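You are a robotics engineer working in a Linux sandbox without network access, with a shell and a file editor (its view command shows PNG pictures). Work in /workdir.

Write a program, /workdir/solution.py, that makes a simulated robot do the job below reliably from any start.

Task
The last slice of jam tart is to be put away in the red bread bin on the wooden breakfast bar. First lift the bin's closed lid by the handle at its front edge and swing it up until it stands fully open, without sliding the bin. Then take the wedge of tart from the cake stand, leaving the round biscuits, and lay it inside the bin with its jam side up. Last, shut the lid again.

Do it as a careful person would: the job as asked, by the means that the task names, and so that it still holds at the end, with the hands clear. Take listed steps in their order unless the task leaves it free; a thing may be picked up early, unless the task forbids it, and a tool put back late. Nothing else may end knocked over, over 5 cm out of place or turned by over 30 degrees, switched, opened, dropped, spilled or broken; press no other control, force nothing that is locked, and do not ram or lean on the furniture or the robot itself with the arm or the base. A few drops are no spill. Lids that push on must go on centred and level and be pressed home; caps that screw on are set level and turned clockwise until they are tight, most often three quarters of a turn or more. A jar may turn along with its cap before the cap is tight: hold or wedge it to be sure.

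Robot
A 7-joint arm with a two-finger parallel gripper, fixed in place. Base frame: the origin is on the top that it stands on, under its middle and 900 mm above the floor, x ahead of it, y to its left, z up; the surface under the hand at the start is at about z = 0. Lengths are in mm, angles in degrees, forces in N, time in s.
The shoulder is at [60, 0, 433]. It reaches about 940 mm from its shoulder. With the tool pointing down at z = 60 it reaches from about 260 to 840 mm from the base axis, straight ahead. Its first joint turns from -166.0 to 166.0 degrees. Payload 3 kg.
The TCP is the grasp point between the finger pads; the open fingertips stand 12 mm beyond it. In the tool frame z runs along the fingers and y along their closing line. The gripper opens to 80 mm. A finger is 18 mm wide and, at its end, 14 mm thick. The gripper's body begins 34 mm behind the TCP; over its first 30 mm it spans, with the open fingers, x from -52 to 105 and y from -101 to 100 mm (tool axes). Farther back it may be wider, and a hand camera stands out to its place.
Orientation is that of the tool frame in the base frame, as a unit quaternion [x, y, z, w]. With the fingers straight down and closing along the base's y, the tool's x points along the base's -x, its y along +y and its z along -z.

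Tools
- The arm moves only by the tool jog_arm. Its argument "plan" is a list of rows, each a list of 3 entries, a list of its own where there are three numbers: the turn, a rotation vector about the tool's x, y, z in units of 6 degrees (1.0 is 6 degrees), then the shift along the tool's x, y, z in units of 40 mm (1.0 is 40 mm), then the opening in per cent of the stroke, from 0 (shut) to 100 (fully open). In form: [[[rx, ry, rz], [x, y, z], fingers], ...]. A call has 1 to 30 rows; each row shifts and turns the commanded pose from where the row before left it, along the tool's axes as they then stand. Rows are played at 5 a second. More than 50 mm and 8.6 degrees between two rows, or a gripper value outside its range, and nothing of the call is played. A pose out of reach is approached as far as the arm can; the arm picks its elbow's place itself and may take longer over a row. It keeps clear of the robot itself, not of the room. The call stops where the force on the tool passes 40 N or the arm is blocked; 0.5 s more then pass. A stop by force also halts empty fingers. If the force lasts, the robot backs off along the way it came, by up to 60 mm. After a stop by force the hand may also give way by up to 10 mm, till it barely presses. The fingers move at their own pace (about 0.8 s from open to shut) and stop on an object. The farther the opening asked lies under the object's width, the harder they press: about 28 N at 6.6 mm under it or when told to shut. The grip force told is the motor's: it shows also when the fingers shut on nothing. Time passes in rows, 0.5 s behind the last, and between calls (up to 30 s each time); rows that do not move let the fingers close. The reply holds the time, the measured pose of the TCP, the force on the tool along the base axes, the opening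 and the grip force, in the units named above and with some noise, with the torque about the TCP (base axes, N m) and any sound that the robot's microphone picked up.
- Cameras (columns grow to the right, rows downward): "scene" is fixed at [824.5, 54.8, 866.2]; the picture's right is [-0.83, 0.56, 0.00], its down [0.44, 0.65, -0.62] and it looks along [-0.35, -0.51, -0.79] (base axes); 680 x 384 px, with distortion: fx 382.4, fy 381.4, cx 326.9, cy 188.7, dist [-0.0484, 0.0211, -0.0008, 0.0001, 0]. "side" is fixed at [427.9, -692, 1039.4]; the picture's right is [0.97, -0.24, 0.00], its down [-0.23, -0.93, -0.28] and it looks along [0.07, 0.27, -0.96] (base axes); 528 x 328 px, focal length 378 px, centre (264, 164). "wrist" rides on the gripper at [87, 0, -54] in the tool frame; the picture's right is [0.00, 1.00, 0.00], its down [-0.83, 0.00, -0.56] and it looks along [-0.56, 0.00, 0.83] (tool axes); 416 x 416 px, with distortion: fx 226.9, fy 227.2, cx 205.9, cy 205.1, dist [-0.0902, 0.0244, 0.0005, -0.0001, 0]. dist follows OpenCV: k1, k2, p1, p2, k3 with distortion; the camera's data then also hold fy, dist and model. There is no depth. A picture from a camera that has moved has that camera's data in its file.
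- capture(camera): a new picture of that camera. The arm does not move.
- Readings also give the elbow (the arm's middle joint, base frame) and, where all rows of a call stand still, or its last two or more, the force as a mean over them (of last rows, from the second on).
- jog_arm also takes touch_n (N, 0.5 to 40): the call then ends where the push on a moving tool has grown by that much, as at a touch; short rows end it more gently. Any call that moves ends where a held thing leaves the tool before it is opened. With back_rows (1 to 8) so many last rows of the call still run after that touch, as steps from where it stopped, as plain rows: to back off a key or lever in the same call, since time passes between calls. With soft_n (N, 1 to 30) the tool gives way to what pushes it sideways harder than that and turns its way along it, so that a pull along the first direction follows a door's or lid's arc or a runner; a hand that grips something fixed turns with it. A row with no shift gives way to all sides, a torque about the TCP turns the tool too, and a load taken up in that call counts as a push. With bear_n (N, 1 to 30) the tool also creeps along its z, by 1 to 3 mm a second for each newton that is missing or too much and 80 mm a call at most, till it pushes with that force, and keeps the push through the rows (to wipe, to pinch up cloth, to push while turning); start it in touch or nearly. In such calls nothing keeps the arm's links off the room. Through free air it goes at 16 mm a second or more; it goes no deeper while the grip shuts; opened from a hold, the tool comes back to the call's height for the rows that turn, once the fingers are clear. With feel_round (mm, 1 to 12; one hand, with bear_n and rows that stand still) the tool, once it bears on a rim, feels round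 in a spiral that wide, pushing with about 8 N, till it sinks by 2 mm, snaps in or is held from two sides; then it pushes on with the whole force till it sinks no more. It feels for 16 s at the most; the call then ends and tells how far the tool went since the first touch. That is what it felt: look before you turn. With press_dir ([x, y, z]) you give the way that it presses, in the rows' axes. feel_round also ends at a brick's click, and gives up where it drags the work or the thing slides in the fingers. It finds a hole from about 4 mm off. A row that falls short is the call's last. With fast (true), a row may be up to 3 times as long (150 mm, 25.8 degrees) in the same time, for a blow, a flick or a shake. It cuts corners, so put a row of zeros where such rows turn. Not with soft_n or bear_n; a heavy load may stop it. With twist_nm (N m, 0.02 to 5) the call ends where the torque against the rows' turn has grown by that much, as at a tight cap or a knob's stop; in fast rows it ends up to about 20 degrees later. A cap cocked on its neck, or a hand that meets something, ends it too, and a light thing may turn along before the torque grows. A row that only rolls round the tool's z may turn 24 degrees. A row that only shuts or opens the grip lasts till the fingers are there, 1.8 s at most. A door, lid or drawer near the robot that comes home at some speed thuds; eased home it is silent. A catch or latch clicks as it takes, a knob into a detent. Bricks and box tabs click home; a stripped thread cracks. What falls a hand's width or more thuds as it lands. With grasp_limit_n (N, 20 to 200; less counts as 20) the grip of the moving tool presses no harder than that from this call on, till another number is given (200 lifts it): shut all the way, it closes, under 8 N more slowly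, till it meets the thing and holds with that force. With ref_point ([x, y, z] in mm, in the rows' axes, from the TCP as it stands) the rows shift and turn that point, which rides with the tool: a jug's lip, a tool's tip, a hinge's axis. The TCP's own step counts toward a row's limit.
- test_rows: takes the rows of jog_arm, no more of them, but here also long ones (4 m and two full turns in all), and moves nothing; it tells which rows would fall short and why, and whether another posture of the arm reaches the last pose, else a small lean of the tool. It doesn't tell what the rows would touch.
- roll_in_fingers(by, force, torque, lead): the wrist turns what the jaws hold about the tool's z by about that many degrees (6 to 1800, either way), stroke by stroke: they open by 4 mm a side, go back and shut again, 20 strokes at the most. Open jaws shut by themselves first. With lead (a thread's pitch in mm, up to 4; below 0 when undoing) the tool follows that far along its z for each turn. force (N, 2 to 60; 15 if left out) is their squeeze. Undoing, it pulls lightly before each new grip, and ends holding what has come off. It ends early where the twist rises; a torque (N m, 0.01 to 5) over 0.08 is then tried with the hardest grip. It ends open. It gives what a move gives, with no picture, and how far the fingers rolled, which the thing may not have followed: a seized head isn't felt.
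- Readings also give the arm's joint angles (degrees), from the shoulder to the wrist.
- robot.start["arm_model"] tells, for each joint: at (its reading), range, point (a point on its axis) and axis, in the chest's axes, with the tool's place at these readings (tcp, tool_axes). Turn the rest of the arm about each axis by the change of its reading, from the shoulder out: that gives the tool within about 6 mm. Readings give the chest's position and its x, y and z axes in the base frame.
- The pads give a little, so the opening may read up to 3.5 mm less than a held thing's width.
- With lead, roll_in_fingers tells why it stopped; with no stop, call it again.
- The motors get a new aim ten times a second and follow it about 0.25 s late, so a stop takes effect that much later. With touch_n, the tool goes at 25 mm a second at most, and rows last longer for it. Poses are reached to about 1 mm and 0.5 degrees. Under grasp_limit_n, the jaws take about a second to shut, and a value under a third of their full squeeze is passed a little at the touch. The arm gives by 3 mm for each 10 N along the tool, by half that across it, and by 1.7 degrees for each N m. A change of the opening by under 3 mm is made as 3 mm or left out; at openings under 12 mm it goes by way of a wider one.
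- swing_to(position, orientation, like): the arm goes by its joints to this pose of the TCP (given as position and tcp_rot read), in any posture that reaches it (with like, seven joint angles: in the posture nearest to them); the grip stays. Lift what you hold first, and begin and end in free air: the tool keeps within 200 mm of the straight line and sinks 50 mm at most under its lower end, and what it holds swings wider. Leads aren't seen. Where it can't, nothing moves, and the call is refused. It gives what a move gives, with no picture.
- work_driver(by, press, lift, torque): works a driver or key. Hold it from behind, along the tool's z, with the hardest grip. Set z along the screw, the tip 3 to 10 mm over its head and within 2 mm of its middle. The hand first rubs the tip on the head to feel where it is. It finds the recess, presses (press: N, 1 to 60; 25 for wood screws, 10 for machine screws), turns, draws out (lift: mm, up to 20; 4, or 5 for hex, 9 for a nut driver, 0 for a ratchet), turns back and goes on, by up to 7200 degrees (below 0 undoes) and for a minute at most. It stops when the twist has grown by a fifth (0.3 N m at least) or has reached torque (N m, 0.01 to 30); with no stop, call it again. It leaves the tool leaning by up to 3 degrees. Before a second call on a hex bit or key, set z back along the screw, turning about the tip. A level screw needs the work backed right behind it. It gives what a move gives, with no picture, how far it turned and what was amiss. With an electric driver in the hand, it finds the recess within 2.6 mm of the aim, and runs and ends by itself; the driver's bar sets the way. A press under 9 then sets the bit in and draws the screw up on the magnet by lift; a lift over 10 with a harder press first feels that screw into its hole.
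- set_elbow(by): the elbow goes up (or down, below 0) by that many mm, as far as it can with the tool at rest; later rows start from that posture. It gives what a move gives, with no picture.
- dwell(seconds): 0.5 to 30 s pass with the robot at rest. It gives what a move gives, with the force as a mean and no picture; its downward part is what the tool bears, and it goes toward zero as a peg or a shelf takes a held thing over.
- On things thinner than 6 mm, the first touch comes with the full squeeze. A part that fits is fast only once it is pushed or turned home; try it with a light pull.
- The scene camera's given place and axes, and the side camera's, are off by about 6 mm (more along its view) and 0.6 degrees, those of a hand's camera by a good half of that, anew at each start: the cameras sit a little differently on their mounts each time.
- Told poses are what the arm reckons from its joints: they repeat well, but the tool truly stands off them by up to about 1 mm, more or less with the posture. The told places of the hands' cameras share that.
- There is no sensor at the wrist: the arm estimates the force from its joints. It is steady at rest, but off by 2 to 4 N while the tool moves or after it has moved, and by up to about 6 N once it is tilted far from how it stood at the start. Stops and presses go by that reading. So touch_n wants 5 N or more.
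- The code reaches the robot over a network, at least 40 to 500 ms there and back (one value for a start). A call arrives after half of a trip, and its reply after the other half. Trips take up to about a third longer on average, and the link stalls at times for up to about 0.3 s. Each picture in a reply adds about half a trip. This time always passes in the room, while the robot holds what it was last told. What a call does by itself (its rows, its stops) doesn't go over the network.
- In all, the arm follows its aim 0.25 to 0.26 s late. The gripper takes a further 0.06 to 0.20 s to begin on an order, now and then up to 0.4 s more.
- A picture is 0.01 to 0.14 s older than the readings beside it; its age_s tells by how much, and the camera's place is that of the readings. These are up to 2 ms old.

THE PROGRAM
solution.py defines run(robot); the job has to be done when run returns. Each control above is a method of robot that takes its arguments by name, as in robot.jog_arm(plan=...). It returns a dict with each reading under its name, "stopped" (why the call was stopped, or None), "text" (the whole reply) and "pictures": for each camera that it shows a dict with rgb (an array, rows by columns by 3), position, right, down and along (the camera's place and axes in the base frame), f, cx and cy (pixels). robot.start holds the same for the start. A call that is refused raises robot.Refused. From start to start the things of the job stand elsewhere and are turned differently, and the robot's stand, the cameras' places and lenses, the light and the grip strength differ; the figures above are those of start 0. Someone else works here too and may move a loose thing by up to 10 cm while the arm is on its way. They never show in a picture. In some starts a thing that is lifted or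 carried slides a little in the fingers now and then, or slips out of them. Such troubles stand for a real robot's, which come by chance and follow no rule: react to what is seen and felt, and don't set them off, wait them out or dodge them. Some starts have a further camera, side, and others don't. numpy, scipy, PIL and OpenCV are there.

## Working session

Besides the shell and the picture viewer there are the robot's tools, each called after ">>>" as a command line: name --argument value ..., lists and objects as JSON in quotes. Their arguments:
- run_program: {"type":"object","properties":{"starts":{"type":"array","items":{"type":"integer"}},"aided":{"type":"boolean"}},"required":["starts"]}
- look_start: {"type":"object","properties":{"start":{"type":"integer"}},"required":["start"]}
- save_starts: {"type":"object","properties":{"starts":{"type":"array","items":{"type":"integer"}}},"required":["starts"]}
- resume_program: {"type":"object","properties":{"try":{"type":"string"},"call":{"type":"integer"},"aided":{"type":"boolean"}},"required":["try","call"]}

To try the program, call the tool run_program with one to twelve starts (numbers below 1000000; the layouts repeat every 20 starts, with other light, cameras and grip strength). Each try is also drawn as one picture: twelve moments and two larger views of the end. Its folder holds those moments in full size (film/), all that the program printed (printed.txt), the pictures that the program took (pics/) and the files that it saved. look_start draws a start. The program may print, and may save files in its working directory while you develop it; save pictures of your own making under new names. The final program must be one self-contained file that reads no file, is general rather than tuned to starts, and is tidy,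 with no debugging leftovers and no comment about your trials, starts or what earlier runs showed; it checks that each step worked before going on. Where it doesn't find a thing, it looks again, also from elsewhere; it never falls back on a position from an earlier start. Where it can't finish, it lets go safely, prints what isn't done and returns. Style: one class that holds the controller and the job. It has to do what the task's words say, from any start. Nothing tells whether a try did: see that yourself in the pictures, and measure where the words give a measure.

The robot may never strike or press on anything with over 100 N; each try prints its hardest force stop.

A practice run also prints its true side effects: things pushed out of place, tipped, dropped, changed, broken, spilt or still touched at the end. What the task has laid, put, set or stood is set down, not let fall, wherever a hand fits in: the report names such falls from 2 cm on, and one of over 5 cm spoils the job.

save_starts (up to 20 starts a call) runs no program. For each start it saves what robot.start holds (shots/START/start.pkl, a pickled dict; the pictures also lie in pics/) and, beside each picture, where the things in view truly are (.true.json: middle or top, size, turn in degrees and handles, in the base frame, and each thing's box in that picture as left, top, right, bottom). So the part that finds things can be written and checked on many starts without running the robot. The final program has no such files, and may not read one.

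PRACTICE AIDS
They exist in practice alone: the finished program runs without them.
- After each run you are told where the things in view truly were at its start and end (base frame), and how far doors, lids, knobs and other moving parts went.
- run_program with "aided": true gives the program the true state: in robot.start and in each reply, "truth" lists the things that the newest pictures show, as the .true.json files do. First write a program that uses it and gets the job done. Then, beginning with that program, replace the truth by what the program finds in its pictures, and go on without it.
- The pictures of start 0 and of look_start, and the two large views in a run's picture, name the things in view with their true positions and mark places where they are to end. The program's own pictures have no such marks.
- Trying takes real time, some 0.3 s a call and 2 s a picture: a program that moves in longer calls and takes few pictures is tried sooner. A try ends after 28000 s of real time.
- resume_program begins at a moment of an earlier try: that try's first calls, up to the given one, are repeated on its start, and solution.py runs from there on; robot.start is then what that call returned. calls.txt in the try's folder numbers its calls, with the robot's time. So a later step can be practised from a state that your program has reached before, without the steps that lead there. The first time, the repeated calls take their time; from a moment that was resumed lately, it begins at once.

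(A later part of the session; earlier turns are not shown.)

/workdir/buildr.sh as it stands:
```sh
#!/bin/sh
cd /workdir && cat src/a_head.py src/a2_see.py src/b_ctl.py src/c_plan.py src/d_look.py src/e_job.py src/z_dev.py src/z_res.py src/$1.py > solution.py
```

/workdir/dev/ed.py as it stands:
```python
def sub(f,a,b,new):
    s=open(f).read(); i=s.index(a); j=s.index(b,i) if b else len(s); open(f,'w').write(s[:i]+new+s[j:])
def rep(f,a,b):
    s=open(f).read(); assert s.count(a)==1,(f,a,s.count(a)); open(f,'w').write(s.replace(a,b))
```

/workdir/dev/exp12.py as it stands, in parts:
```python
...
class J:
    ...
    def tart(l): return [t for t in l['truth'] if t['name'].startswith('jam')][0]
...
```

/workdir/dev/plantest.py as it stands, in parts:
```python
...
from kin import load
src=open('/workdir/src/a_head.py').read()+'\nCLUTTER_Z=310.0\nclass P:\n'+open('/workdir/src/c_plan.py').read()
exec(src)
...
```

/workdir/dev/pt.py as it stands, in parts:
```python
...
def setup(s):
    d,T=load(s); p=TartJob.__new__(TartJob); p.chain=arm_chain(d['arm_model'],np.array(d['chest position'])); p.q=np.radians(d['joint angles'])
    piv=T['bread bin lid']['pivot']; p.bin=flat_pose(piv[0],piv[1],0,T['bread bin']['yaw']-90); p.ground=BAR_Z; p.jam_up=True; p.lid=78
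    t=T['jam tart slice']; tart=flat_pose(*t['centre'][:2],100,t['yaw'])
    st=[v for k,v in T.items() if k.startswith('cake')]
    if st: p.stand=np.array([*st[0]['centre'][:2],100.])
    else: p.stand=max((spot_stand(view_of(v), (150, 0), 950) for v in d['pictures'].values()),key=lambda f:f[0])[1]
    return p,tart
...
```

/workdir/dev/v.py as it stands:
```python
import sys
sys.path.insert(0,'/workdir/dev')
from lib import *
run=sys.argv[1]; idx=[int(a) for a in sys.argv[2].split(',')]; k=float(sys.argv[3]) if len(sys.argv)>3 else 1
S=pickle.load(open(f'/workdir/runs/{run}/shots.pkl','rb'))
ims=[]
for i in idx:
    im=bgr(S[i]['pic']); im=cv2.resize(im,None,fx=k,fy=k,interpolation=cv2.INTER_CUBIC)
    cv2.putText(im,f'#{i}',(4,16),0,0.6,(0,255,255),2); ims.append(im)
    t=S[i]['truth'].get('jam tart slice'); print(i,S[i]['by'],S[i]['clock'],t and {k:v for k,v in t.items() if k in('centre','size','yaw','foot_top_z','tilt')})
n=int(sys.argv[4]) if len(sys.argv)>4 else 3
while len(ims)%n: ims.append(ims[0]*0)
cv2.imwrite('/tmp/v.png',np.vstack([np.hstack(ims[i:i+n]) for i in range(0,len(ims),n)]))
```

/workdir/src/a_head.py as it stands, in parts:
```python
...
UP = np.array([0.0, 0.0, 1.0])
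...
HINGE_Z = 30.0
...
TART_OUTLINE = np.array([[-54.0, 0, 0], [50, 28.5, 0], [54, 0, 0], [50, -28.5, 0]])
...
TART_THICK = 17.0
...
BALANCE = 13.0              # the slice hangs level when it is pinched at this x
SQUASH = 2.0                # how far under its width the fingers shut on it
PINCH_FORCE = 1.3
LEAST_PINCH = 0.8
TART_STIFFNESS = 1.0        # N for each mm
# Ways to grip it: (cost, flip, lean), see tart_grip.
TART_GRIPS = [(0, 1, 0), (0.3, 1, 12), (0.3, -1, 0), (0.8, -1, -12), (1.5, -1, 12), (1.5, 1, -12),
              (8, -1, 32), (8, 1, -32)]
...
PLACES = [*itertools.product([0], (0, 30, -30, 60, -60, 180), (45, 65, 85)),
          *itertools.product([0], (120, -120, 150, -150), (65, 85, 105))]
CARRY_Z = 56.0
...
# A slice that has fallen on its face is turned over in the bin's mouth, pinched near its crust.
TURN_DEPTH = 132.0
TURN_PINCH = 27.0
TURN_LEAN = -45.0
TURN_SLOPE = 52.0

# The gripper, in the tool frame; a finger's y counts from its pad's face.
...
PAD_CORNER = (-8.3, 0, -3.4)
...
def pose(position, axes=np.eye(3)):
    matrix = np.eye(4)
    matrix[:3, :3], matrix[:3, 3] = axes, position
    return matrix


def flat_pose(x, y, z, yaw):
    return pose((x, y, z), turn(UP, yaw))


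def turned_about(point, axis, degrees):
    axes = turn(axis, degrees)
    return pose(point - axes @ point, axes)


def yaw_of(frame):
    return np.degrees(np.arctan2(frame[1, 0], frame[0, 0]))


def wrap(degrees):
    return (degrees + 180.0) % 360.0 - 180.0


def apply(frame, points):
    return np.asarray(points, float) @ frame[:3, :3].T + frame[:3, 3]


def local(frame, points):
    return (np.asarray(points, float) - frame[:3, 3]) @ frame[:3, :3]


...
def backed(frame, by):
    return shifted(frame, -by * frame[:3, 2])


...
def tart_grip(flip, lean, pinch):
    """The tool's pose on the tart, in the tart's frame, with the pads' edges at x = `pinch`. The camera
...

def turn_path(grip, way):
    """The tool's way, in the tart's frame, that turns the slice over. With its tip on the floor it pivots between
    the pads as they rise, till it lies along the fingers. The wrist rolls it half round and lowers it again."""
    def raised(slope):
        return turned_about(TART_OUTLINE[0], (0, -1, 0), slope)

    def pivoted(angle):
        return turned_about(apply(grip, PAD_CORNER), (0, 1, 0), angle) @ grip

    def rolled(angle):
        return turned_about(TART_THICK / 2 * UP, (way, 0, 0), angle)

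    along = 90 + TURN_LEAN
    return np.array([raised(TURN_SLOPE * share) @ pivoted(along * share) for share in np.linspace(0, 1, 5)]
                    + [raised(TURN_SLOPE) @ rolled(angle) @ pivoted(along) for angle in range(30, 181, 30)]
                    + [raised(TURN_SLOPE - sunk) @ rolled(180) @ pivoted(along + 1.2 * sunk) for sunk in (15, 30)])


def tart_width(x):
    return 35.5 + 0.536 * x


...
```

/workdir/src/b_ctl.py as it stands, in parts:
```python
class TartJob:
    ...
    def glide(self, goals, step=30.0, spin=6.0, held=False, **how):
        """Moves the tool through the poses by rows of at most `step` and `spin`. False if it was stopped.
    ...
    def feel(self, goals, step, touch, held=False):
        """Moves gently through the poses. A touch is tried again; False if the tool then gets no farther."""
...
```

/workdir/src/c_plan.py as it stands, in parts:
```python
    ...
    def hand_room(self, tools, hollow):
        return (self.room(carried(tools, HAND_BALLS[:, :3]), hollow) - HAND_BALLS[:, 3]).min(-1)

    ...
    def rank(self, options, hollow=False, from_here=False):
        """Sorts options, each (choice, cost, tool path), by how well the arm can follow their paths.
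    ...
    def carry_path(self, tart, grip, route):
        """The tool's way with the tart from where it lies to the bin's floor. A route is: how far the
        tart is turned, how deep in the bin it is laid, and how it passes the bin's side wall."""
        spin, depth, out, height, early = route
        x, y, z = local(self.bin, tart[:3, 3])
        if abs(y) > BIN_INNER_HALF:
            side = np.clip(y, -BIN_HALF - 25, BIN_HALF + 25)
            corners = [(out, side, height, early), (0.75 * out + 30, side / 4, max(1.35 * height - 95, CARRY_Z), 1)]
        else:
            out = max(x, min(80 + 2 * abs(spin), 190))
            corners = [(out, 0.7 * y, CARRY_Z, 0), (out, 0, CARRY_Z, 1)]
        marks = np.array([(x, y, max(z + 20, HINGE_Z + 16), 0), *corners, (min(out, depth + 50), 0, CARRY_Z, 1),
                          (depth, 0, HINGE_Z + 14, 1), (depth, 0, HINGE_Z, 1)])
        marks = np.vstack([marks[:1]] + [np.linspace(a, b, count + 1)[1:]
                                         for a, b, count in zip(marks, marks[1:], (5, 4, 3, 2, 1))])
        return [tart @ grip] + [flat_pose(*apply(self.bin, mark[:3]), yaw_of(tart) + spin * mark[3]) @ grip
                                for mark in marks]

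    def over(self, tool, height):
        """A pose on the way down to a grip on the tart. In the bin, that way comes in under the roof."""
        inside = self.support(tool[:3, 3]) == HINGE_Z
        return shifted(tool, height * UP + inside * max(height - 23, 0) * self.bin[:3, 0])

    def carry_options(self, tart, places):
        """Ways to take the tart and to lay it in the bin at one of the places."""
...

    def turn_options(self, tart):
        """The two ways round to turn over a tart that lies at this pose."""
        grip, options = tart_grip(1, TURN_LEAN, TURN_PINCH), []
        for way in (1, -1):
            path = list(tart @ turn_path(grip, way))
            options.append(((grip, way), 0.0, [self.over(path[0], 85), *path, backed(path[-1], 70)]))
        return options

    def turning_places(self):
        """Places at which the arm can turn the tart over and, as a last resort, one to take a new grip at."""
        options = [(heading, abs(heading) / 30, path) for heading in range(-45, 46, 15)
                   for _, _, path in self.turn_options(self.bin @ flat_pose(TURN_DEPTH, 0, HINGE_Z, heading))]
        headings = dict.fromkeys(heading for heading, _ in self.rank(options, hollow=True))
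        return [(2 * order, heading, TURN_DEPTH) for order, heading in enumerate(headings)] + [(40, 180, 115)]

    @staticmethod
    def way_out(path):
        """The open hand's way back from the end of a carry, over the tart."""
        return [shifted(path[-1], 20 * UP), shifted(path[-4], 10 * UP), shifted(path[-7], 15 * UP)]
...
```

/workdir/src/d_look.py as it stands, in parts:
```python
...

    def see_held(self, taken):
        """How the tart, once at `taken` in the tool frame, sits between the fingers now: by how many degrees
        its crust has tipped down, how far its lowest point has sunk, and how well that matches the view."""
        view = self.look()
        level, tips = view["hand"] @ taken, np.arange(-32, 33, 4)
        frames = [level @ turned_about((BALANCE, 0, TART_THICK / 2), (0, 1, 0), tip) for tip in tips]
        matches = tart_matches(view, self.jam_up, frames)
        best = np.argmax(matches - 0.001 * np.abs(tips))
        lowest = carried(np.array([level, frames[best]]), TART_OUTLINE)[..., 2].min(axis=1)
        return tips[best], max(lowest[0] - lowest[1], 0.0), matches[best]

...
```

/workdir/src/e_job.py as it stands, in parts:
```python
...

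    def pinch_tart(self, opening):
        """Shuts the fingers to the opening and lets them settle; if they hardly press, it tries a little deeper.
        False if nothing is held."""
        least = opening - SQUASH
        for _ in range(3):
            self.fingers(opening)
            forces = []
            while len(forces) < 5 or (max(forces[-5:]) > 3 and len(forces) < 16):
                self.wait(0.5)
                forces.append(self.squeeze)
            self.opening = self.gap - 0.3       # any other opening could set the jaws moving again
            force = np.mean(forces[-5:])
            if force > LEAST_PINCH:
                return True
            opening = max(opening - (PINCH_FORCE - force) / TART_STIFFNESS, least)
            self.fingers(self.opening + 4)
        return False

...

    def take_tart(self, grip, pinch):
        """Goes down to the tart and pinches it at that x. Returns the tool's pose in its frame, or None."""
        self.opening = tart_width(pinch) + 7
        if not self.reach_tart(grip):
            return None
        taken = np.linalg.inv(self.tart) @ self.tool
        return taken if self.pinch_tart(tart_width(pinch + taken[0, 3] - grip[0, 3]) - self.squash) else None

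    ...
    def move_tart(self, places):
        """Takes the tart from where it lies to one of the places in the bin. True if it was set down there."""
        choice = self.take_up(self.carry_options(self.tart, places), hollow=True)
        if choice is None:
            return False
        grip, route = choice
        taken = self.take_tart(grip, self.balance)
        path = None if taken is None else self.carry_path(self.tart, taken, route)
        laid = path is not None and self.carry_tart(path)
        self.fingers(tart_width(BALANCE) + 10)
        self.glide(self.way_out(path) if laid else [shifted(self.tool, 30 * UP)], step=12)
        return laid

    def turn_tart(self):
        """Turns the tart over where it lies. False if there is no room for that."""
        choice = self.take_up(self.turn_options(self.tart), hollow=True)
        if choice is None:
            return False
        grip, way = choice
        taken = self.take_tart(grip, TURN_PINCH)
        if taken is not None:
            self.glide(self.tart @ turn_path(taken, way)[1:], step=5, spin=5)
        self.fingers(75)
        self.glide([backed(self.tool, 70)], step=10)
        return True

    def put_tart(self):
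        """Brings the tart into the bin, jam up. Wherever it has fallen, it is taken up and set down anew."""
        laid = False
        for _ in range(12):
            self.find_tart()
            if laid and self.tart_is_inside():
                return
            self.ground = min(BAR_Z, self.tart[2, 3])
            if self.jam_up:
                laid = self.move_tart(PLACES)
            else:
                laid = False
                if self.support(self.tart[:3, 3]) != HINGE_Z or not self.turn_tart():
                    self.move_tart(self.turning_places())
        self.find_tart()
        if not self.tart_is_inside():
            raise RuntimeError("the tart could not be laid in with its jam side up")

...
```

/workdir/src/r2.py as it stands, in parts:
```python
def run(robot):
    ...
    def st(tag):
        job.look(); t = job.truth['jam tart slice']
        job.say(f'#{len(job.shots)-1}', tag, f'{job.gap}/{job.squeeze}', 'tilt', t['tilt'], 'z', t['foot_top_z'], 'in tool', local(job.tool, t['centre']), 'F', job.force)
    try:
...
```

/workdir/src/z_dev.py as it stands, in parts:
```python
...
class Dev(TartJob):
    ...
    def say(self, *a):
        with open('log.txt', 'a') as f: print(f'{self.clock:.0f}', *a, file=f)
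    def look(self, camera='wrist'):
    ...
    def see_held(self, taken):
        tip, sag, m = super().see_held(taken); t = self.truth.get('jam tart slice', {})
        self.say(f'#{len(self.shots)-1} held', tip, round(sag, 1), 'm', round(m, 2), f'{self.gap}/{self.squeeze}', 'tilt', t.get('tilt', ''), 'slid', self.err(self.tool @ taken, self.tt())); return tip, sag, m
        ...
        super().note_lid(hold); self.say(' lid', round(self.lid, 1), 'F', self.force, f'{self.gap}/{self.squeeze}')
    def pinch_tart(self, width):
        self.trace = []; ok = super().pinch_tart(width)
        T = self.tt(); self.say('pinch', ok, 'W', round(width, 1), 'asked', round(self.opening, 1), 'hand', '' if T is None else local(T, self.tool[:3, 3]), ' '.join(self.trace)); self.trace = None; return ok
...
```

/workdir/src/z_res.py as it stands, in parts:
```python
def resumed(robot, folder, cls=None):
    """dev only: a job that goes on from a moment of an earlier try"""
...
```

```bash
cd /workdir; cat dev/pt5.py; cat dev/pt.py | head -40; cat dev/set.py; python3 dev/v.py 035_start19 18,19,20,21,22,24 0.9 3
```

```text
from pt import *
for s in map(int,sys.argv[1:]):
    p,tart=setup(s); p.balance=13; tp=p.turning_places(); out=[]
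    for h,d in [(0,132),(15,132),(30,132),(45,132),(60,132),(120,132),(135,132),(150,105),(180,85),(-135,132),(-45,132),(-30,132),(0,85)]:
        T=p.bin@flat_pose(d,0,30,h)
        if p.rank(p.turn_options(T),True): out.append(f'{h}:T'); continue
        r=p.rank(p.carry_options(T,tp),True)
        out.append(f'{h}:{wrap(h+r[0][0][1][0]):.0f}' if r else f'{h}:x')
    print(s,[h for c,h,d in tp if c==0],*out)
import sys,time; sys.path.insert(0,'/workdir/dev')
from kin import load
import pickle,glob
exec(''.join(open(f'/workdir/src/{n}.py').read() for n in ('a_head','a2_see','b_ctl','c_plan','d_look','e_job')).replace("        cost += worst\n","        cost += worst; self.costs=np.sort(cost)\n"))
np.set_printoptions(precision=0,suppress=True,linewidth=200)
def setup(s):
    d,T=load(s); p=TartJob.__new__(TartJob); p.chain=arm_chain(d['arm_model'],np.array(d['chest position'])); p.q=np.radians(d['joint angles'])
    piv=T['bread bin lid']['pivot']; p.bin=flat_pose(piv[0],piv[1],0,T['bread bin']['yaw']-90); p.ground=BAR_Z; p.jam_up=True; p.lid=78
    t=T['jam tart slice']; tart=flat_pose(*t['centre'][:2],100,t['yaw'])
    st=[v for k,v in T.items() if k.startswith('cake')]
    if st: p.stand=np.array([*st[0]['centre'][:2],100.])
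    else: p.stand=max((spot_stand(view_of(v), (150, 0), 950) for v in d['pictures'].values()),key=lambda f:f[0])[1]
    return p,tart
if __name__=='__main__':
  for s in range(20):
    p,tart=setup(s); out=[]
    for h in range(-45,46,15):
        r=p.rank([((d,c[1]),cost,path) for d in (105,120,132) for c,cost,path in p.turn_options(p.bin@flat_pose(d,0,HINGE_Z,h),0)],hollow=True)
        out.append(f'{p.costs[0]:3.0f}({r[0][0][0]},{r[0][0][1]:2d})' if r else '     -     ')
    print(f'{s:2d}',*out,local(p.bin,(0,0,0))[:2],local(p.bin,p.stand)[:2])
  path=np.array(p.turn_options(p.bin@flat_pose(120,0,HINGE_Z,0))[0][2]); print(p.hand_room(path,True)); print(local(p.bin,path[:,:3,3]).T)
import sys; sys.path.insert(0,'/workdir/dev')
from lib import *
def mkview(s):
    v=view_of(s['pic']); v['hand']=v['eye']@np.linalg.inv(s['camera']); v['eye']=v['eye']@s['mount']
    mask_hand(v,np.linalg.inv(s['camera']@s['mount']),s['gap']); return v
def items(pats=('019','020','029'),by=('find_tart','reach_tart')):
    for p in pats:
        for d in sorted(glob.glob(f'/workdir/runs/{p}_*')):
            try: S=pickle.load(open(d+'/shots.pkl','rb'))
            except Exception: continue
            for i,s in enumerate(S):
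                if s['what']=='wrist' and s['by'] in by and 'jam tart slice' in s['truth']: yield d.split('/')[-1].replace('start',''),i,s
def inview(v,T):
    q=pixels(v,local(v['eye'],apply(T,TART_OUTLINE+(0,0,15)))); return sample(v['clear'],q).mean()
18 see_held 438.7 {'centre': [267.0, -317.0, 38.0], 'size': [108.0, 57.0, 17.0], 'yaw': 172.0, 'tilt': 180, 'foot_top_z': [30.0, 47.0]}
19 st 458.9 {'centre': [276.0, -317.0, 60.0], 'size': [108.0, 57.0, 17.0], 'yaw': 171.0, 'tilt': 155, 'foot_top_z': [29.0, 91.0]}
20 st 461.8 {'centre': [293.0, -319.0, 77.0], 'size': [108.0, 57.0, 17.0], 'yaw': 171.0, 'tilt': 130, 'foot_top_z': [29.0, 124.0]}
21 st 466.9 {'centre': [296.0, -313.0, 78.0], 'size': [108.0, 57.0, 17.0], 'yaw': -163.0, 'tilt': 102, 'foot_top_z': [18.0, 139.0]}
22 st 471.8 {'centre': [311.0, -346.0, 38.0], 'size': [108.0, 57.0, 17.0], 'yaw': -127.0, 'tilt': 180, 'foot_top_z': [30.0, 47.0]}
24 find_tart 484.6 {'centre': [311.0, -346.0, 38.0], 'size': [108.0, 57.0, 17.0], 'yaw': -127.0, 'tilt': 180, 'foot_top_z': [30.0, 47.0]}
```

View /tmp/v.png

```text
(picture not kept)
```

```bash
cd /workdir; grep -E " at |pinch|open|back" runs/033_start19/log.txt | cut -c1-400 | head -14
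```

```text
138 pinch True W 40.4 asked 38.3 hand [ 2.8 -0.5 14.5] [40.4] 33.8/11.2 40.6/0.1 40.6/0.3 40.6/0.5 40.6/0.3 40.6/0.1 [44.3] 44.6/0.1 [39.5] 38.8/1.3 38.6/1.3 38.6/1.9 38.6/1.6 38.6/1.5 38.6/1.5
235 pinch True W 48.0 asked 45.3 hand [17.2 -0.3 15.9] [48.0] 47.8/0.4 47.6/0.3 47.6/0.4 47.6/0.6 47.6/0.4 47.6/0.3 [51.3] 51.6/0.0 [47.2] 46.8/0.6 46.8/0.7 46.8/0.9 46.8/0.6 46.8/0.3 46.8/1.0 [50.5] 50.8/0.0 [46.7] 45.6/1.3 45.6/0.7 45.6/1.1 45.6/0.7 45.6/1.5 45.6/0.8
235 #19 pinched 45.6/0.8 tilt 0 z [30.0, 47.0] in tool [ 6.8 -1.3 17.4] F [-1.5  0.5  2.3]
238 #20 at 2 45.6/1.3 tilt 26 z [30.0, 93.0] in tool [-4.1 -1.2 21.9] F [-1.7 -1.1  1.8]
240 #21 at 4 45.6/1.5 tilt 48 z [32.0, 125.0] in tool [-13.6  -1.9  20.6] F [-1.4  0.2  0. ]
246 #22 at 7 45.6/1.5 tilt 87 z [17.0, 139.0] in tool [-13.6  -1.5  21.4] F [-3.  -0.1 -1.6]
251 #23 at 10 45.4/0.3 tilt 106 z [23.0, 142.0] in tool [-7.6  4.9 15.8] F [-1.5 -0.2  1.6]
253 #24 at 11 45.2/0.4 tilt 135 z [19.0, 117.0] in tool [-21.   11.3  22.4] F [-0.5 -0.7  2. ]
255 #25 at 12 45.2/0.4 tilt 147 z [18.0, 95.0] in tool [-29.8   9.9  19.4] F [0.3 0.3 1.1]
257 #26 open 75.2/0.0 tilt 180 z [30.0, 47.0] in tool [-19.3  13.7  33.3] F [0.3 0.2 1.8]
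260 #27 back 75.2/0.1 tilt 180 z [30.0, 47.0] in tool [-18.8  13.7 104.2] F [-2.5  0.   1. ]
311 pinch True W 48.0 asked 44.9 hand [17.1  1.1 19.5] [48.0] 48.0/0.8 48.0/0.1 48.0/0.2 48.0/0.1 48.0/0.3 48.0/0.1 [51.7] 52.0/0.1 [47.0] 45.8/3.3 45.2/1.4 45.2/1.3 45.2/1.4 45.2/1.1 45.2/1.9
311 #35 pinched 45.2/1.9 tilt 180 z [30.0, 47.0] in tool [ 3.8  1.1 19.9] F [-2.2  0.   0.2]
314 #36 at 2 44.8/0.0 tilt 180 z [30.0, 47.0] in tool [-30.    0.4  32.5] F [-1.7  0.8  1.6]
```

```bash
cd /workdir/dev; cat > pt6.py <<'EOF'
from pt import *
p,_=setup(19); p.balance=13
T=flat_pose(311,-346,30,-127); print(local(p.bin,T[:3,3]),wrap(yaw_of(T)-yaw_of(p.bin)))
tp=p.turning_places(); print(tp)
for c,f,l in TART_GRIPS:
    g=T@tart_grip(f,l,13); path=np.array([p.over(g,85),p.over(g,50),p.over(g,23),g])
    r=p.rank([(0,0,path)],True); print(f,l,p.hand_room(path,True),len(r),p.costs[:1] if r else '')
o=p.carry_options(T,tp); print(len(o)); print(sorted(p.hand_room(np.array([x[2] for x in o]),True).min(-1))[-10:])
print(len(p.rank(p.carry_options(T,PLACES),True)))
EOF
python3 pt6.py
```

```text
[78. 25. 30.] 49.0
[(0, 15, 132.0), (2, 0, 132.0), (4, 30, 132.0), (6, 45, 132.0), (8, -15, 132.0), (10, -30, 132.0), (40, 180, 115)]
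1 0 [ 10.  -4. -16.  -0.] 0 
1 12 [  0. -12. -17.  -5.] 0 
-1 0 [ 10.  -4. -16.  -0.] 0 
-1 -12 [ 20.  -8. -12.  -5.] 0 
-1 12 [  0. -12. -17.  -5.] 0 
1 -12 [ 20.  -8. -12.  -5.] 0 
-1 32 [-15. -19. -20.   3.] 0 
1 -32 [28. 10. -2.  6.] 0 
448
[np.float64(-2.239813494058403), np.float64(-2.239813494058403), np.float64(-2.239813494058403), np.float64(-2.239813494058403), np.float64(-2.239813494058403), np.float64(-2.239813494058403), np.float64(-2.239813494058403), np.float64(-2.239813494058403), np.float64(-2.239813494058403), np.float64(-2.239813494058403)]
0
```

```bash
cd /workdir; cat > /tmp/e1.py <<'EOF'
exec(open('dev/ed.py').read())
sub('src/a_head.py','def turn_path(grip, way):','def tart_width','''def through(marks, counts):
    """Rows that lead through the marks, with so many even steps from each to the next."""
    legs = [np.linspace(a, b, count + 1)[1:] for a, b, count in zip(marks, marks[1:], counts)]
    return np.vstack([marks[0], *legs])


def turn_path(grip, way):
    """The tool's way, in the tart's frame, that turns the slice over. With its tip on the floor it pivots between
    the pads as they rise, till it hangs from them. The wrist rolls it half round and lays it down again."""
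    along = 90 + TURN_LEAN
    marks = [(0, 0, 0, 0, 0), (52, along, 0, 0, 0), (90, along, 0, 90, 9), (90, along, 180, 90, 9),
             (76, along, 180, 5, 9), (72, along, 180, 0, 1), (52, along, 180, 0, 0), (22, along + 36, 180, 0, 0)]
    return np.array([pose((out, 0, up)) @ turned_about(TART_OUTLINE[0], (0, -1, 0), slope)
                     @ turned_about(TART_THICK / 2 * UP, (way, 0, 0), roll)
                     @ turned_about(apply(grip, PAD_CORNER), (0, 1, 0), pivot) @ grip
                     for slope, pivot, roll, out, up in through(marks, (4, 3, 6, 2, 1, 1, 2))])


''')
rep('src/a_head.py','TURN_SLOPE = 52.0\n','')
sub('src/c_plan.py','        marks = np.array([(x, y, max(z + 20','    def over(','''        marks = [(x, y, max(z + 20, HINGE_Z + 16), 0), *corners, (min(out, depth + 50), 0, CARRY_Z, 1),
                 (depth, 0, HINGE_Z + 14, 1), (depth, 0, HINGE_Z, 1)]
        return [tart @ grip] + [flat_pose(*apply(self.bin, mark[:3]), yaw_of(tart) + spin * mark[3]) @ grip
                                for mark in through(marks, (5, 4, 3, 2, 1))]

''')
EOF
python3 /tmp/e1.py; cd dev; cat > pt7.py <<'EOF'
from pt import *
import pt
for lean in (-45,-52,-57):
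  pt.TURN_LEAN=lean; print('lean',lean)
  p,_=setup(0); path=np.array(p.turn_options(p.bin@flat_pose(132,0,HINGE_Z,0))[0][2]); print(p.hand_room(path,True)); print(local(p.bin,path[:,:3,3]).T[[0,2]])
  out=[]
  for s in range(20):
    p,_=setup(s)
    o=[(h,0,path) for h in range(-45,46,15) for _,_,path in p.turn_options(p.bin@flat_pose(132,0,HINGE_Z,h))]
    r=p.rank(o,True); out.append(f'{s}:{len(set(h for h,_ in r))}/{p.costs[0]:.0f}' if r else f'{s}:X')
  print(*out)
EOF
python3 pt7.py
```

```text
lean -45
[88. 21. 41. 47. 32. 14.  4. -4. -3.  9. 14. 20. 27. 57. 77. 53. 27. 35. 38. 30. 18. 77.]
[[212. 150. 145. 136. 124. 109. 122. 134. 147. 149. 153. 159. 166. 170. 172. 139. 106. 106. 129. 144. 156. 193.]
 [131.  46.  64.  80.  93. 104. 112. 116. 116. 116. 116. 116. 116. 116. 116. 115. 113. 103.  88.  74.  57. 116.]]
0:1/7 1:1/6 2:X 3:1/5 4:1/5 5:1/5 6:1/8 7:1/5 8:1/5 9:1/5 10:1/6 11:1/11 12:1/5 13:1/7 14:1/6 15:1/5 16:1/5 17:1/6 18:1/9 19:1/5
lean -52
[88. 13. 33. 52. 34. 13.  4. -3. -1. 11. 14. 20. 26. 56. 76. 52. 26. 34. 36. 29. 18. 77.]
[[210. 148. 143. 134. 122. 108. 122. 135. 148. 150. 154. 159. 165. 169. 171. 137. 104. 104. 126. 141. 153. 190.]
 [131.  46.  63.  78.  91. 100. 108. 112. 113. 113. 113. 113. 113. 113. 113. 112. 110. 100.  87.  73.  57. 116.]]
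0:1/6 1:1/4 2:X 3:1/5 4:1/4 5:1/4 6:1/7 7:1/4 8:1/4 9:1/4 10:1/5 11:X 12:1/4 13:1/6 14:1/5 15:1/4 16:1/4 17:1/5 18:1/8 19:1/4
lean -57
[87.  6. 28. 48. 34. 11.  3. -3.  2. 14. 15. 20. 25. 55. 75. 51. 26. 33. 34. 28. 18. 77.]
[[207. 145. 140. 132. 121. 107. 121. 135. 149. 151. 154. 159. 165. 168. 170. 136. 102. 102. 123. 138. 149. 187.]
 [131.  46.  61.  76.  88.  97. 105. 109. 110. 110. 110. 110. 110. 110. 110. 109. 107.  98.  85.  72.  57. 116.]]
0:1/6 1:1/5 2:X 3:1/6 4:1/5 5:1/5 6:1/7 7:1/5 8:1/5 9:1/5 10:1/6 11:X 12:1/5 13:1/7 14:1/5 15:1/5 16:1/5 17:1/5 18:1/8 19:1/5
```

```bash
cd /workdir; cat > /tmp/e1.py <<'EOF'
exec(open('dev/ed.py').read())
rep('src/a_head.py','(52, along, 0, 0, 0), (90, along, 0, 90, 9), (90, along, 180, 90, 9),','(50, along, 0, 5, 0), (90, along, 0, 115, 9), (90, along, 180, 70, 9),')
EOF
python3 /tmp/e1.py; cd dev; python3 pt7.py
```

```text
lean -45
[88. 21. 40. 53. 40. 25. 20. 17. 19. 26. 24. 22. 22. 44. 57. 43. 27. 35. 38. 30. 18. 77.]
[[212. 150. 146. 139. 129. 116. 135. 153. 172. 166. 163. 162. 161. 158. 152. 129. 106. 106. 129. 144. 156. 193.]
 [131.  46.  63.  79.  92. 103. 111. 116. 116. 116. 116. 116. 116. 116. 116. 115. 113. 103.  88.  74.  57. 116.]]
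0:1/4 1:1/3 2:1/10 3:2/2 4:2/2 5:3/2 6:3/4 7:3/2 8:2/2 9:2/2 10:3/2 11:1/8 12:5/2 13:3/4 14:2/2 15:2/2 16:3/2 17:3/2 18:2/5 19:4/2
lean -52
[88. 13. 32. 51. 42. 24. 19. 17. 22. 28. 24. 22. 21. 43. 56. 42. 26. 34. 36. 29. 18. 77.]
[[210. 148. 144. 138. 128. 115. 135. 154. 173. 167. 164. 162. 160. 157. 151. 127. 104. 104. 126. 141. 153. 190.]
 [131.  46.  62.  77.  89.  99. 108. 113. 113. 113. 113. 113. 113. 113. 113. 112. 110. 100.  87.  73.  57. 116.]]
0:1/5 1:1/2 2:X 3:1/2 4:2/2 5:2/2 6:2/4 7:2/2 8:2/2 9:2/2 10:2/2 11:X 12:3/2 13:3/4 14:1/3 15:2/2 16:3/2 17:1/2 18:2/4 19:4/2
lean -57
[87.  6. 26. 46. 42. 23. 19. 17. 24. 30. 25. 22. 20. 42. 55. 41. 26. 33. 34. 28. 18. 77.]
[[207. 145. 142. 135. 126. 114. 135. 154. 174. 168. 164. 162. 160. 156. 150. 126. 102. 102. 123. 138. 149. 187.]
 [131.  46.  61.  75.  87.  96. 105. 109. 110. 110. 110. 110. 110. 110. 110. 109. 107.  98.  85.  72.  57. 116.]]
0:1/7 1:1/5 2:X 3:1/5 4:2/5 5:2/5 6:2/7 7:2/5 8:2/4 9:2/5 10:2/5 11:X 12:3/5 13:3/6 14:1/6 15:2/5 16:3/5 17:1/5 18:2/6 19:4/5
```

```bash
cd /workdir/dev; cat > pt8.py <<'EOF'
from pt import *
import pt
pt.TURN_LEAN=-48
for s in (0,1,2,11,14):
  p,_=setup(s); print('layout',s,local(p.bin,(0,0,0))[:2])
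  for h in (-30,-15,0,15,30):
    for (g,way),_,path in p.turn_options(p.bin@flat_pose(132,0,HINGE_Z,h)):
        path=np.array(path); n=0
        for n in range(len(path),0,-1):
            r=p.rank([(0,0,path[:n])],True)
            if r: break
        print(h,way,round(p.hand_room(path,True).min()),n,np.degrees(r[0][1][-1]) if r else '')
EOF
python3 pt8.py
```

```text
layout 0 [885.  33.]
-30 1 7 11 [ -61.   58.   36.   91.  -44.   46. -184.]
-30 -1 11 22 [  4.  51. -31. 116.   3.  -5.  48.]
-15 1 14 6 [ -18.   60.  -24.   81. -118.   -6.  -36.]
-15 -1 18 6 [ -18.   60.  -24.   81. -118.   -6.  -36.]
0 1 17 1 
0 -1 17 1 
15 1 18 1 
15 -1 14 1 
30 1 11 1 
30 -1 7 1 
layout 1 [837.  35.]
-30 1 7 12 [  15.   58.   43.   98.  -52.   46. -201.]
-30 -1 11 22 [ 94.  50. -37. 122.  -4.  -4.  63.]
-15 1 14 1 
-15 -1 18 1 
0 1 17 1 
0 -1 17 1 
15 1 18 6 [ 63.  52.  -9.  94. 132.   8.  51.]
15 -1 14 6 [ 63.  52.  -9.  94. 132.   8.  51.]
30 1 11 7 [ 61.  47.  -7. 104.  76.  13.  90.]
30 -1 7 7 [ 61.  47.  -7. 104.  76.  13.  90.]
layout 2 [ 849. -127.]
-30 1 7 1 
-30 -1 11 1 
-15 1 14 1 
-15 -1 18 1 
0 1 17 1 
0 -1 17 1 
15 1 18 1 [  53.   55.   28.  121.  -20.  -30. -205.]
15 -1 14 1 [  53.   55.   28.  121.  -20.  -30. -205.]
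30 1 11 7 [ 85.  52.   5.  94.  46.  17. 101.]
30 -1 7 7 [ 85.  52.   5.  94.  46.  17. 101.]
layout 11 [ 460. -127.]
-30 1 7 1 
-30 -1 7 1 
-15 1 -2 1 
-15 -1 -2 1 
0 1 -8 1 
0 -1 -8 1 
15 1 4 7 [-85.  29.  44. 153. 157.   9. -38.]
15 -1 4 7 [-85.  29.  44. 153. 157.   9. -38.]
30 1 8 22 [  -4.   18.  -37.  165.  106.   42. -173.]
30 -1 7 11 [-39.  26.  13. 143. 154. -13.  30.]
layout 14 [821.  83.]
-30 1 7 12 [  13.   59.   46.  100.  -56.   47. -195.]
-30 -1 11 22 [102.  54. -38. 121.  29.  -0.  41.]
-15 1 14 1 [115.  69. -57. 134. -14. -31. -96.]
-15 -1 18 1 [115.  69. -57. 134. -14. -31. -96.]
0 1 17 1 
0 -1 17 1 
15 1 18 1 
15 -1 14 1 
30 1 11 7 [ 23.  64.  44.  84. 118. -28.  20.]
30 -1 7 7 [ 23.  64.  44.  84. 118. -28.  20.]
```

```bash
cd /workdir; cat > /tmp/e1.py <<'EOF'
exec(open('dev/ed.py').read())
sub('src/a_head.py','def turn_path(grip, way):','def tart_width','''def turn_path(grip, way, away):
    """The tool's way, in the tart's frame, that turns the slice over. With its tip on the floor it pivots between
    the pads as they rise, till it hangs from them. Shifted by `away`, it is rolled half round; then it is laid down."""
    along = np.degrees(np.arccos(-grip[0, 2]))
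    marks = [(0, 0, 0, 0, 0), (50, along, 0, 0.05, 0), (90, along, 0, 1, 9), (90, along, 180, 0.7, 9),
             (76, along, 180, 0.05, 9), (72, along, 180, 0, 1), (52, along, 180, 0, 0), (22, along + 36, 180, 0, 0)]
    return np.array([pose(share * away + lift * UP) @ turned_about(TART_OUTLINE[0], (0, -1, 0), slope)
                     @ turned_about(TART_THICK / 2 * UP, (way, 0, 0), roll)
                     @ turned_about(apply(grip, PAD_CORNER), (0, 1, 0), pivot) @ grip
                     for slope, pivot, roll, share, lift in through(marks, (4, 3, 6, 2, 1, 1, 2))])


''')
rep('src/a_head.py','TURN_DEPTH = 132.0\n','TURN_PLACES = [(heading, 132 + abs(heading) / 4) for heading in range(-60, 61, 15)]\n')
rep('src/a_head.py','TURN_LEAN = -45.0\n','TURN_GRIPS = [(0, -52), (3, -45), (8, -40)]       # (cost, lean)\nTURN_X = 193.0              # where it hangs while it is rolled\n')
sub('src/c_plan.py','    def turn_options(self, tart):','    @staticmethod\n    def way_out','''    def turn_options(self, tart):
        """Ways to turn over a tart that lies at this pose in the bin."""
        tip = local(self.bin, apply(tart, TART_OUTLINE[0]))
        away, options = (TURN_X - tip[0]) * self.bin[:3, 0] @ tart[:3, :3], []
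        for (cost, lean), way in itertools.product(TURN_GRIPS, (1, -1)):
            grip = tart_grip(1, lean, TURN_PINCH)
            path = list(tart @ turn_path(grip, way, away))
            options.append(((grip, way, away), cost, [self.over(path[0], 85), *path, backed(path[-1], 70)]))
        return options

    def turning_places(self):
        """Places at which the arm can turn the tart over and, as a last resort, one to take a new grip at."""
        options = [((heading, depth), cost, path) for heading, depth in TURN_PLACES
                   for _, cost, path in self.turn_options(self.bin @ flat_pose(depth, 0, HINGE_Z, heading))]
        places = dict.fromkeys(place for place, _ in self.rank(options, hollow=True))
        return [(3 * order, *place) for order, place in enumerate(places)] + [(40, 180, 115)]

''')
EOF
python3 /tmp/e1.py; cd dev; cat > pt7.py <<'EOF'
from pt import *
for s in range(20):
    p,_=setup(s); out=[]
    for h,d in TURN_PLACES:
        r=p.rank(p.turn_options(p.bin@flat_pose(d,0,HINGE_Z,h)),True); out.append(f'{p.costs[0]:3.0f}/{np.degrees(np.arcsin(-r[0][0][0][0,2])):.0f}' if r else '   X  ')
    print(f'{s:2d}',*out)
EOF
python3 pt7.py
```

```text
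 0   8/45   3/52   5/52  15/40    X      X      X    11/52   8/45
 1   9/45   4/52   2/52  16/40    X      X      X      X     9/45
 2   9/45   7/52  17/40  16/40  17/40  14/45    X     6/52   8/45
 3   8/45   4/52   2/52  15/40    X      X      X      X    10/45
 4   8/45   4/52   2/52   6/52  17/40    X      X      X      X  
 5   8/45   4/52   2/52   2/52   9/45  20/40    X      X      X  
 6    X      X      X    16/45    X     4/52   4/52   7/52  13/52
 7   8/45   4/52   2/52   2/52   8/45  18/40  17/40  14/45    X  
 8   8/45   3/52   2/52   6/52    X      X      X      X      X  
 9   8/45   3/52   2/52   3/52  16/40    X      X      X      X  
10   9/45   4/52   2/52   2/52   7/45  16/40  15/40  13/45    X  
11    X      X      X      X      X      X    11/45   6/52  10/52
12   9/45   3/52   2/52   2/52   4/52  12/45  10/45    X      X  
13    X      X    17/40    X     8/52   5/52   4/52   6/52  10/52
14   8/45   3/52   3/52  13/45    X      X      X      X    10/45
15   9/45   4/52   2/52   3/52  15/40    X      X      X      X  
16    X      X      X      X     5/52   3/52   2/52   4/52   9/52
17   8/45   4/52   2/52   8/45  15/40  17/40  17/45    X    12/52
18    X      X      X      X      X     5/52   5/52   8/52    X  
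19    X      X      X     8/52   4/52   3/52   3/52   6/52  10/52
```

```bash
cd /workdir; cat > /tmp/e1.py <<'EOF'
exec(open('dev/ed.py').read())
sub('src/e_job.py','        grip, way = choice\n','    def put_tart','''        grip, way, away = choice
        taken = self.take_tart(grip, TURN_PINCH - 2.5, FIRM_PINCH)
        if taken is not None:
            path = list(self.tart @ turn_path(taken, way, away))
            if all(self.move_held(path[first:last], 6) for first, last in ((1, 5), (5, 8), (8, 14), (14, 16))):
                self.feel(path[16:], 5, 8)
        self.fingers(75)
        self.glide([backed(self.tool, 70)], step=10)
        return True

''')
rep('src/e_job.py','def pinch_tart(self, opening):','def pinch_tart(self, opening, enough):')
rep('src/e_job.py','force > LEAST_PINCH','force > enough')
rep('src/e_job.py','(PINCH_FORCE - force) / TART_STIFFNESS','(enough + 0.45 - force) / TART_STIFFNESS')
rep('src/a_head.py','PINCH_FORCE = 1.3\nLEAST_PINCH = 0.8\n','LIGHT_PINCH = 0.8           # the least force that carries it\nFIRM_PINCH = 1.0            # and that turns it over\n')
rep('src/e_job.py','def take_tart(self, grip, pinch):','def take_tart(self, grip, pinch, enough):')
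rep('src/e_job.py',"        return taken if self.pinch_tart(tart_width(pinch + taken[0, 3] - grip[0, 3]) - self.squash) else None","        opening = tart_width(pinch + taken[0, 3] - grip[0, 3]) - self.squash\n        return taken if self.pinch_tart(opening, enough) else None")
rep('src/e_job.py','self.take_tart(grip, self.balance)','self.take_tart(grip, self.balance, LIGHT_PINCH)')
rep('src/z_dev.py','def pinch_tart(self, width):','def pinch_tart(self, width, enough):')
rep('src/z_dev.py','super().pinch_tart(width)','super().pinch_tart(width, enough)')
EOF
python3 /tmp/e1.py
cat > src/r3.py <<'EOF'
class Dev2(Dev):
    def st(job, tag):
        job.look(); t = job.truth['jam tart slice']
        job.say(f'#{len(job.shots)-1}', tag, f'{job.gap}/{job.squeeze}', 'tilt', t['tilt'], 'z', t['foot_top_z'], 'in tool', local(job.tool, t['centre']), 'F', job.force)
    def move_held(self, goals, step, **how):
        ok = super().move_held(goals, step, **how)
        if step == 6: self.st('turn')
        return ok
    def fingers(self, o):
        if o == 75: self.st('laid')
        super().fingers(o)
def run(robot):
    job = resumed(robot, FOLDER, Dev2); job.opening = 75; job.jam_up = False
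    try: job.put_tart()
    finally: pickle.dump(job.shots, open('shots.pkl', 'wb'))
FOLDER = '033_start19'
EOF
./buildr.sh r3
```

```text
(no output)
```

>>> resume_program --try "033_start19" --call 216 --aided true

```text
start 19: the program crashed; ended at 506 s after 94 calls; force stops 0; side effects: tart slice tipped; picture: runs/036_start19/film.png
truly, at the start (base frame, mm): bread bin lid middle [277.0, -325.0, 136.0], turned to -0.0 degrees (shut 0.0, open 78.0); jam tart slice middle [259.0, -713.0, 109.0], turned -74.0 degrees; bread bin middle [343.0, -320.0, 113.0], turned -86.0 degrees; grater presser middle [-203.0, -738.0, 196.0], turned to -0.0 degrees (shut 0.0, open 120.0); calculator key 7 middle [-57.0, -504.0, 16.0], slid to -0.0 (shut 0.0, open 3.0); calculator key 4 middle [-80.0, -509.0, 16.0], slid to -0.0 (shut 0.0, open 3.0); calculator key 1 middle [-104.0, -514.0, 16.0], slid to -0.0 (shut 0.0, open 3.0); calculator clear key middle [-128.0, -520.0, 16.0], slid to -0.0 (shut 0.0, open 3.0); calculator key 8 middle [-51.0, -527.0, 16.0], slid to -0.0 (shut 0.0, open 3.0); calculator key 5 middle [-75.0, -532.0, 16.0], slid to -0.0 (shut 0.0, open 3.0); calculator key 2 middle [-99.0, -538.0, 16.0], slid to -0.0 (shut 0.0, open 3.0); calculator key 0 middle [-123.0, -543.0, 16.0], slid to -0.0 (shut 0.0, open 3.0); walnut middle [-192.0, -298.0, 21.0], turned 10.0 degrees; calculator key 9 middle [-46.0, -551.0, 16.0], slid to -0.0 (shut 0.0, open 3.0); calculator key 6 middle [-70.0, -556.0, 16.0], slid to -0.0 (shut 0.0, open 3.0); calculator key 3 middle [-94.0, -561.0, 16.0], slid to -0.0 (shut 0.0, open 3.0)
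truly, at the end (base frame, mm): bread bin lid middle [467.0, -310.0, 160.0], turned to 78.0 degrees (shut 0.0, open 78.0); jam tart slice middle [294.0, -313.0, 84.0], turned -93.0 degrees; bread bin top [352.0, -319.0, 30.0], turned -86.0 degrees; bread bin middle [343.0, -319.0, 113.0], turned -86.0 degrees; calculator key 7 middle [-57.0, -504.0, 16.0], slid to -0.0 (shut 0.0, open 3.0); calculator key 8 middle [-51.0, -527.0, 16.0], slid to -0.0 (shut 0.0, open 3.0); calculator key 4 middle [-80.0, -509.0, 16.0], slid to -0.0 (shut 0.0, open 3.0); walnut middle [-192.0, -298.0, 21.0], turned 10.0 degrees; calculator key 9 middle [-46.0, -551.0, 16.0], slid to -0.0 (shut 0.0, open 3.0); calculator key 5 middle [-75.0, -532.0, 16.0], slid to -0.0 (shut 0.0, open 3.0); calculator key 1 middle [-104.0, -514.0, 16.0], slid to -0.0 (shut 0.0, open 3.0); calculator middle [-62.0, -542.0, 7.0], turned -78.0 degrees; calculator key 6 middle [-70.0, -556.0, 16.0], slid to -0.0 (shut 0.0, open 3.0); calculator divide key middle [-41.0, -574.0, 16.0], slid to -0.0 (shut 0.0, open 3.0); calculator key 2 middle [-99.0, -538.0, 16.0], slid to -0.0 (shut 0.0, open 3.0); walnut middle [-232.0, -277.0, 21.0], turned 134.0 degrees
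truly, parts that move: bread bin lid turns from 0 (shut) to 78 (open) degrees: -0 at the start, -0 to 78 on the way, 78 at the end; grater presser turns from 0 (shut) to 120 (open) degrees: -0 at the start, -0 to -0 on the way, -0 at the end; calculator key 7 slides from 0 (shut) to 3 (open) mm: -0 at the start, -0 to -0 on the way, -0 at the end; calculator key 4 slides from 0 (shut) to 3 (open) mm: -0 at the start, -0 to -0 on the way, -0 at the end; calculator key 1 slides from 0 (shut) to 3 (open) mm: -0 at the start, -0 to -0 on the way, -0 at the end; calculator clear key slides from 0 (shut) to 3 (open) mm: -0 at the start, -0 to -0 on the way, -0 at the end; calculator key 8 slides from 0 (shut) to 3 (open) mm: -0 at the start, -0 to -0 on the way, -0 at the end; calculator key 5 slides from 0 (shut) to 3 (open) mm: -0 at the start, -0 to -0 on the way, -0 at the end
Traceback (most recent call last):
  File "solution.py", line 1496, in run
    try: job.put_tart()
         ~~~~~~~~~~~~^^
  File "solution.py", line 1332, in put_tart
    self.find_tart()
    ~~~~~~~~~~~~~~^^
  File "solution.py", line 1129, in find_tart
    raise RuntimeError("the tart is nowhere to be seen")
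RuntimeError: the tart is nowhere to be seen
```

```bash
cd /workdir; cat runs/036_start19/log.txt | grep -v "tart True" | cut -c1-250
```

```text
350 measured True [127.  -10.8  30. ] head -8 up [0. 0.] true tilt 180 err [ 0.3  0.6 -0.5 -0.2]
359 grip 1.0 -52 1
367 #6 held 0 0.0 m 0.86 56.0/0.0 tilt 180 slid [-1.3  0.3 -0.5  0.1]
367 reach True
388    stop: stopped in row 1: the held thing left the tool; th F [-2.2  0.4  4.3]
395 pinch True W 46.6 asked 43.9 hand [15.1  0.8 15.7] [46.6] 44.8/2.3 47.6/0.0 47.6/0.0 47.6/0.0 47.6/0.1 47.6/0.0 [51.3] 51.6/0.2 [45.1] 45.2/1.6 45.0/1.5 45.0/0.5 45.0/0.9 45.0/0.7 45.0/0.9 [48.7] 49.0/0.0 [44.6] 44.2/1.5 44.2/1.5 44.2/1.7 44.2/1.
398 #7 turn 44.2/1.4 tilt 150 z [46.0, 117.0] in tool [-4.9  1.2 19.5] F [-1.6  1.7  0.7]
402 #8 turn 44.2/1.5 tilt 110 z [39.0, 149.0] in tool [-4.5  1.4 19.1] F [ 0.  -1.2 -3. ]
418 #9 turn 44.2/1.6 tilt 109 z [39.0, 149.0] in tool [-4.2  2.  19.7] F [ 1.1 -0.5 -2.2]
422 #10 turn 44.2/0.9 tilt 96 z [37.0, 148.0] in tool [-4.9  1.9 19.6] F [-1.4 -1.  -1.2]
427 #11 laid 43.8/0.1 tilt 90 z [29.0, 139.0] in tool [-61.3   2.3   5.3] F [-2.4  0.1  2.6]
436 #12 tart False
442 #13 tart False
448 #14 tart False
453 #15 tart False
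460 #16 tart False
467 #17 tart False
470 #18 tart False
478 #19 tart False
487 #20 tart False
492 #21 tart False
498 #22 tart False
505 #23 tart False
```

```bash
cd /workdir; cat > /tmp/e1.py <<'EOF'
exec(open('dev/ed.py').read())
sub('src/a_head.py','def turn_path(grip, way, away):','def tart_width','''def turn_path(grip, way, away, pivot=None):
    """The tool's way, in the tart's frame, that turns the slice over. As the pads rise it pivots between them, by
    `pivot` or else till it hangs from them. Shifted by `away`, it is rolled half round, set on its tip and laid down."""
    full = np.degrees(np.arccos(-grip[0, 2]))
    lack = 0.0 if pivot is None else max(full - pivot, 0.0)
    out = lack / 160
    marks = [(0, 0, 0, 0, 0), (50, full, 0, 0.05, 0), (90, full, 0, 1, 9), (90, full, 180, 0.7, 9),
             (76, full, 180, 0.05, 9), (72 + lack, full - lack, 180, out, max(lack - 18, 0) * 0.3 - 1),
             (52, full, 180, out, -1), (22, full + 36, 180, out, 0)]
    return np.array([pose(share * away + lift * UP) @ turned_about(TART_OUTLINE[0], (0, -1, 0), slope)
                     @ turned_about(TART_THICK / 2 * UP, (way, 0, 0), roll)
                     @ turned_about(apply(grip, PAD_CORNER), (0, 1, 0), angle) @ grip
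                     for slope, angle, roll, share, lift in through(marks, (4, 3, 6, 2, 1, 3, 2))])


''')
sub('src/e_job.py','                self.feel(path[16:], 5, 8)','        self.fingers(75)','''                pivot = -self.see_held(np.linalg.inv(taken), TURN_PINCH)[0]
                self.feel(list(self.tart @ turn_path(taken, way, away, pivot))[16:], 5, 8)
''')
rep('src/d_look.py','def see_held(self, taken):','def see_held(self, taken, pinch=BALANCE):')
rep('src/d_look.py','np.arange(-32, 33, 4)','np.arange(-48, 33, 4)')
rep('src/d_look.py','turned_about((BALANCE, 0,','turned_about((pinch, 0,')
rep('src/z_dev.py','def see_held(self, taken):','def see_held(self, taken, pinch=BALANCE):')
rep('src/z_dev.py','super().see_held(taken)','super().see_held(taken, pinch)')
EOF
python3 /tmp/e1.py; ./buildr.sh r3
```

```text
(no output)
```

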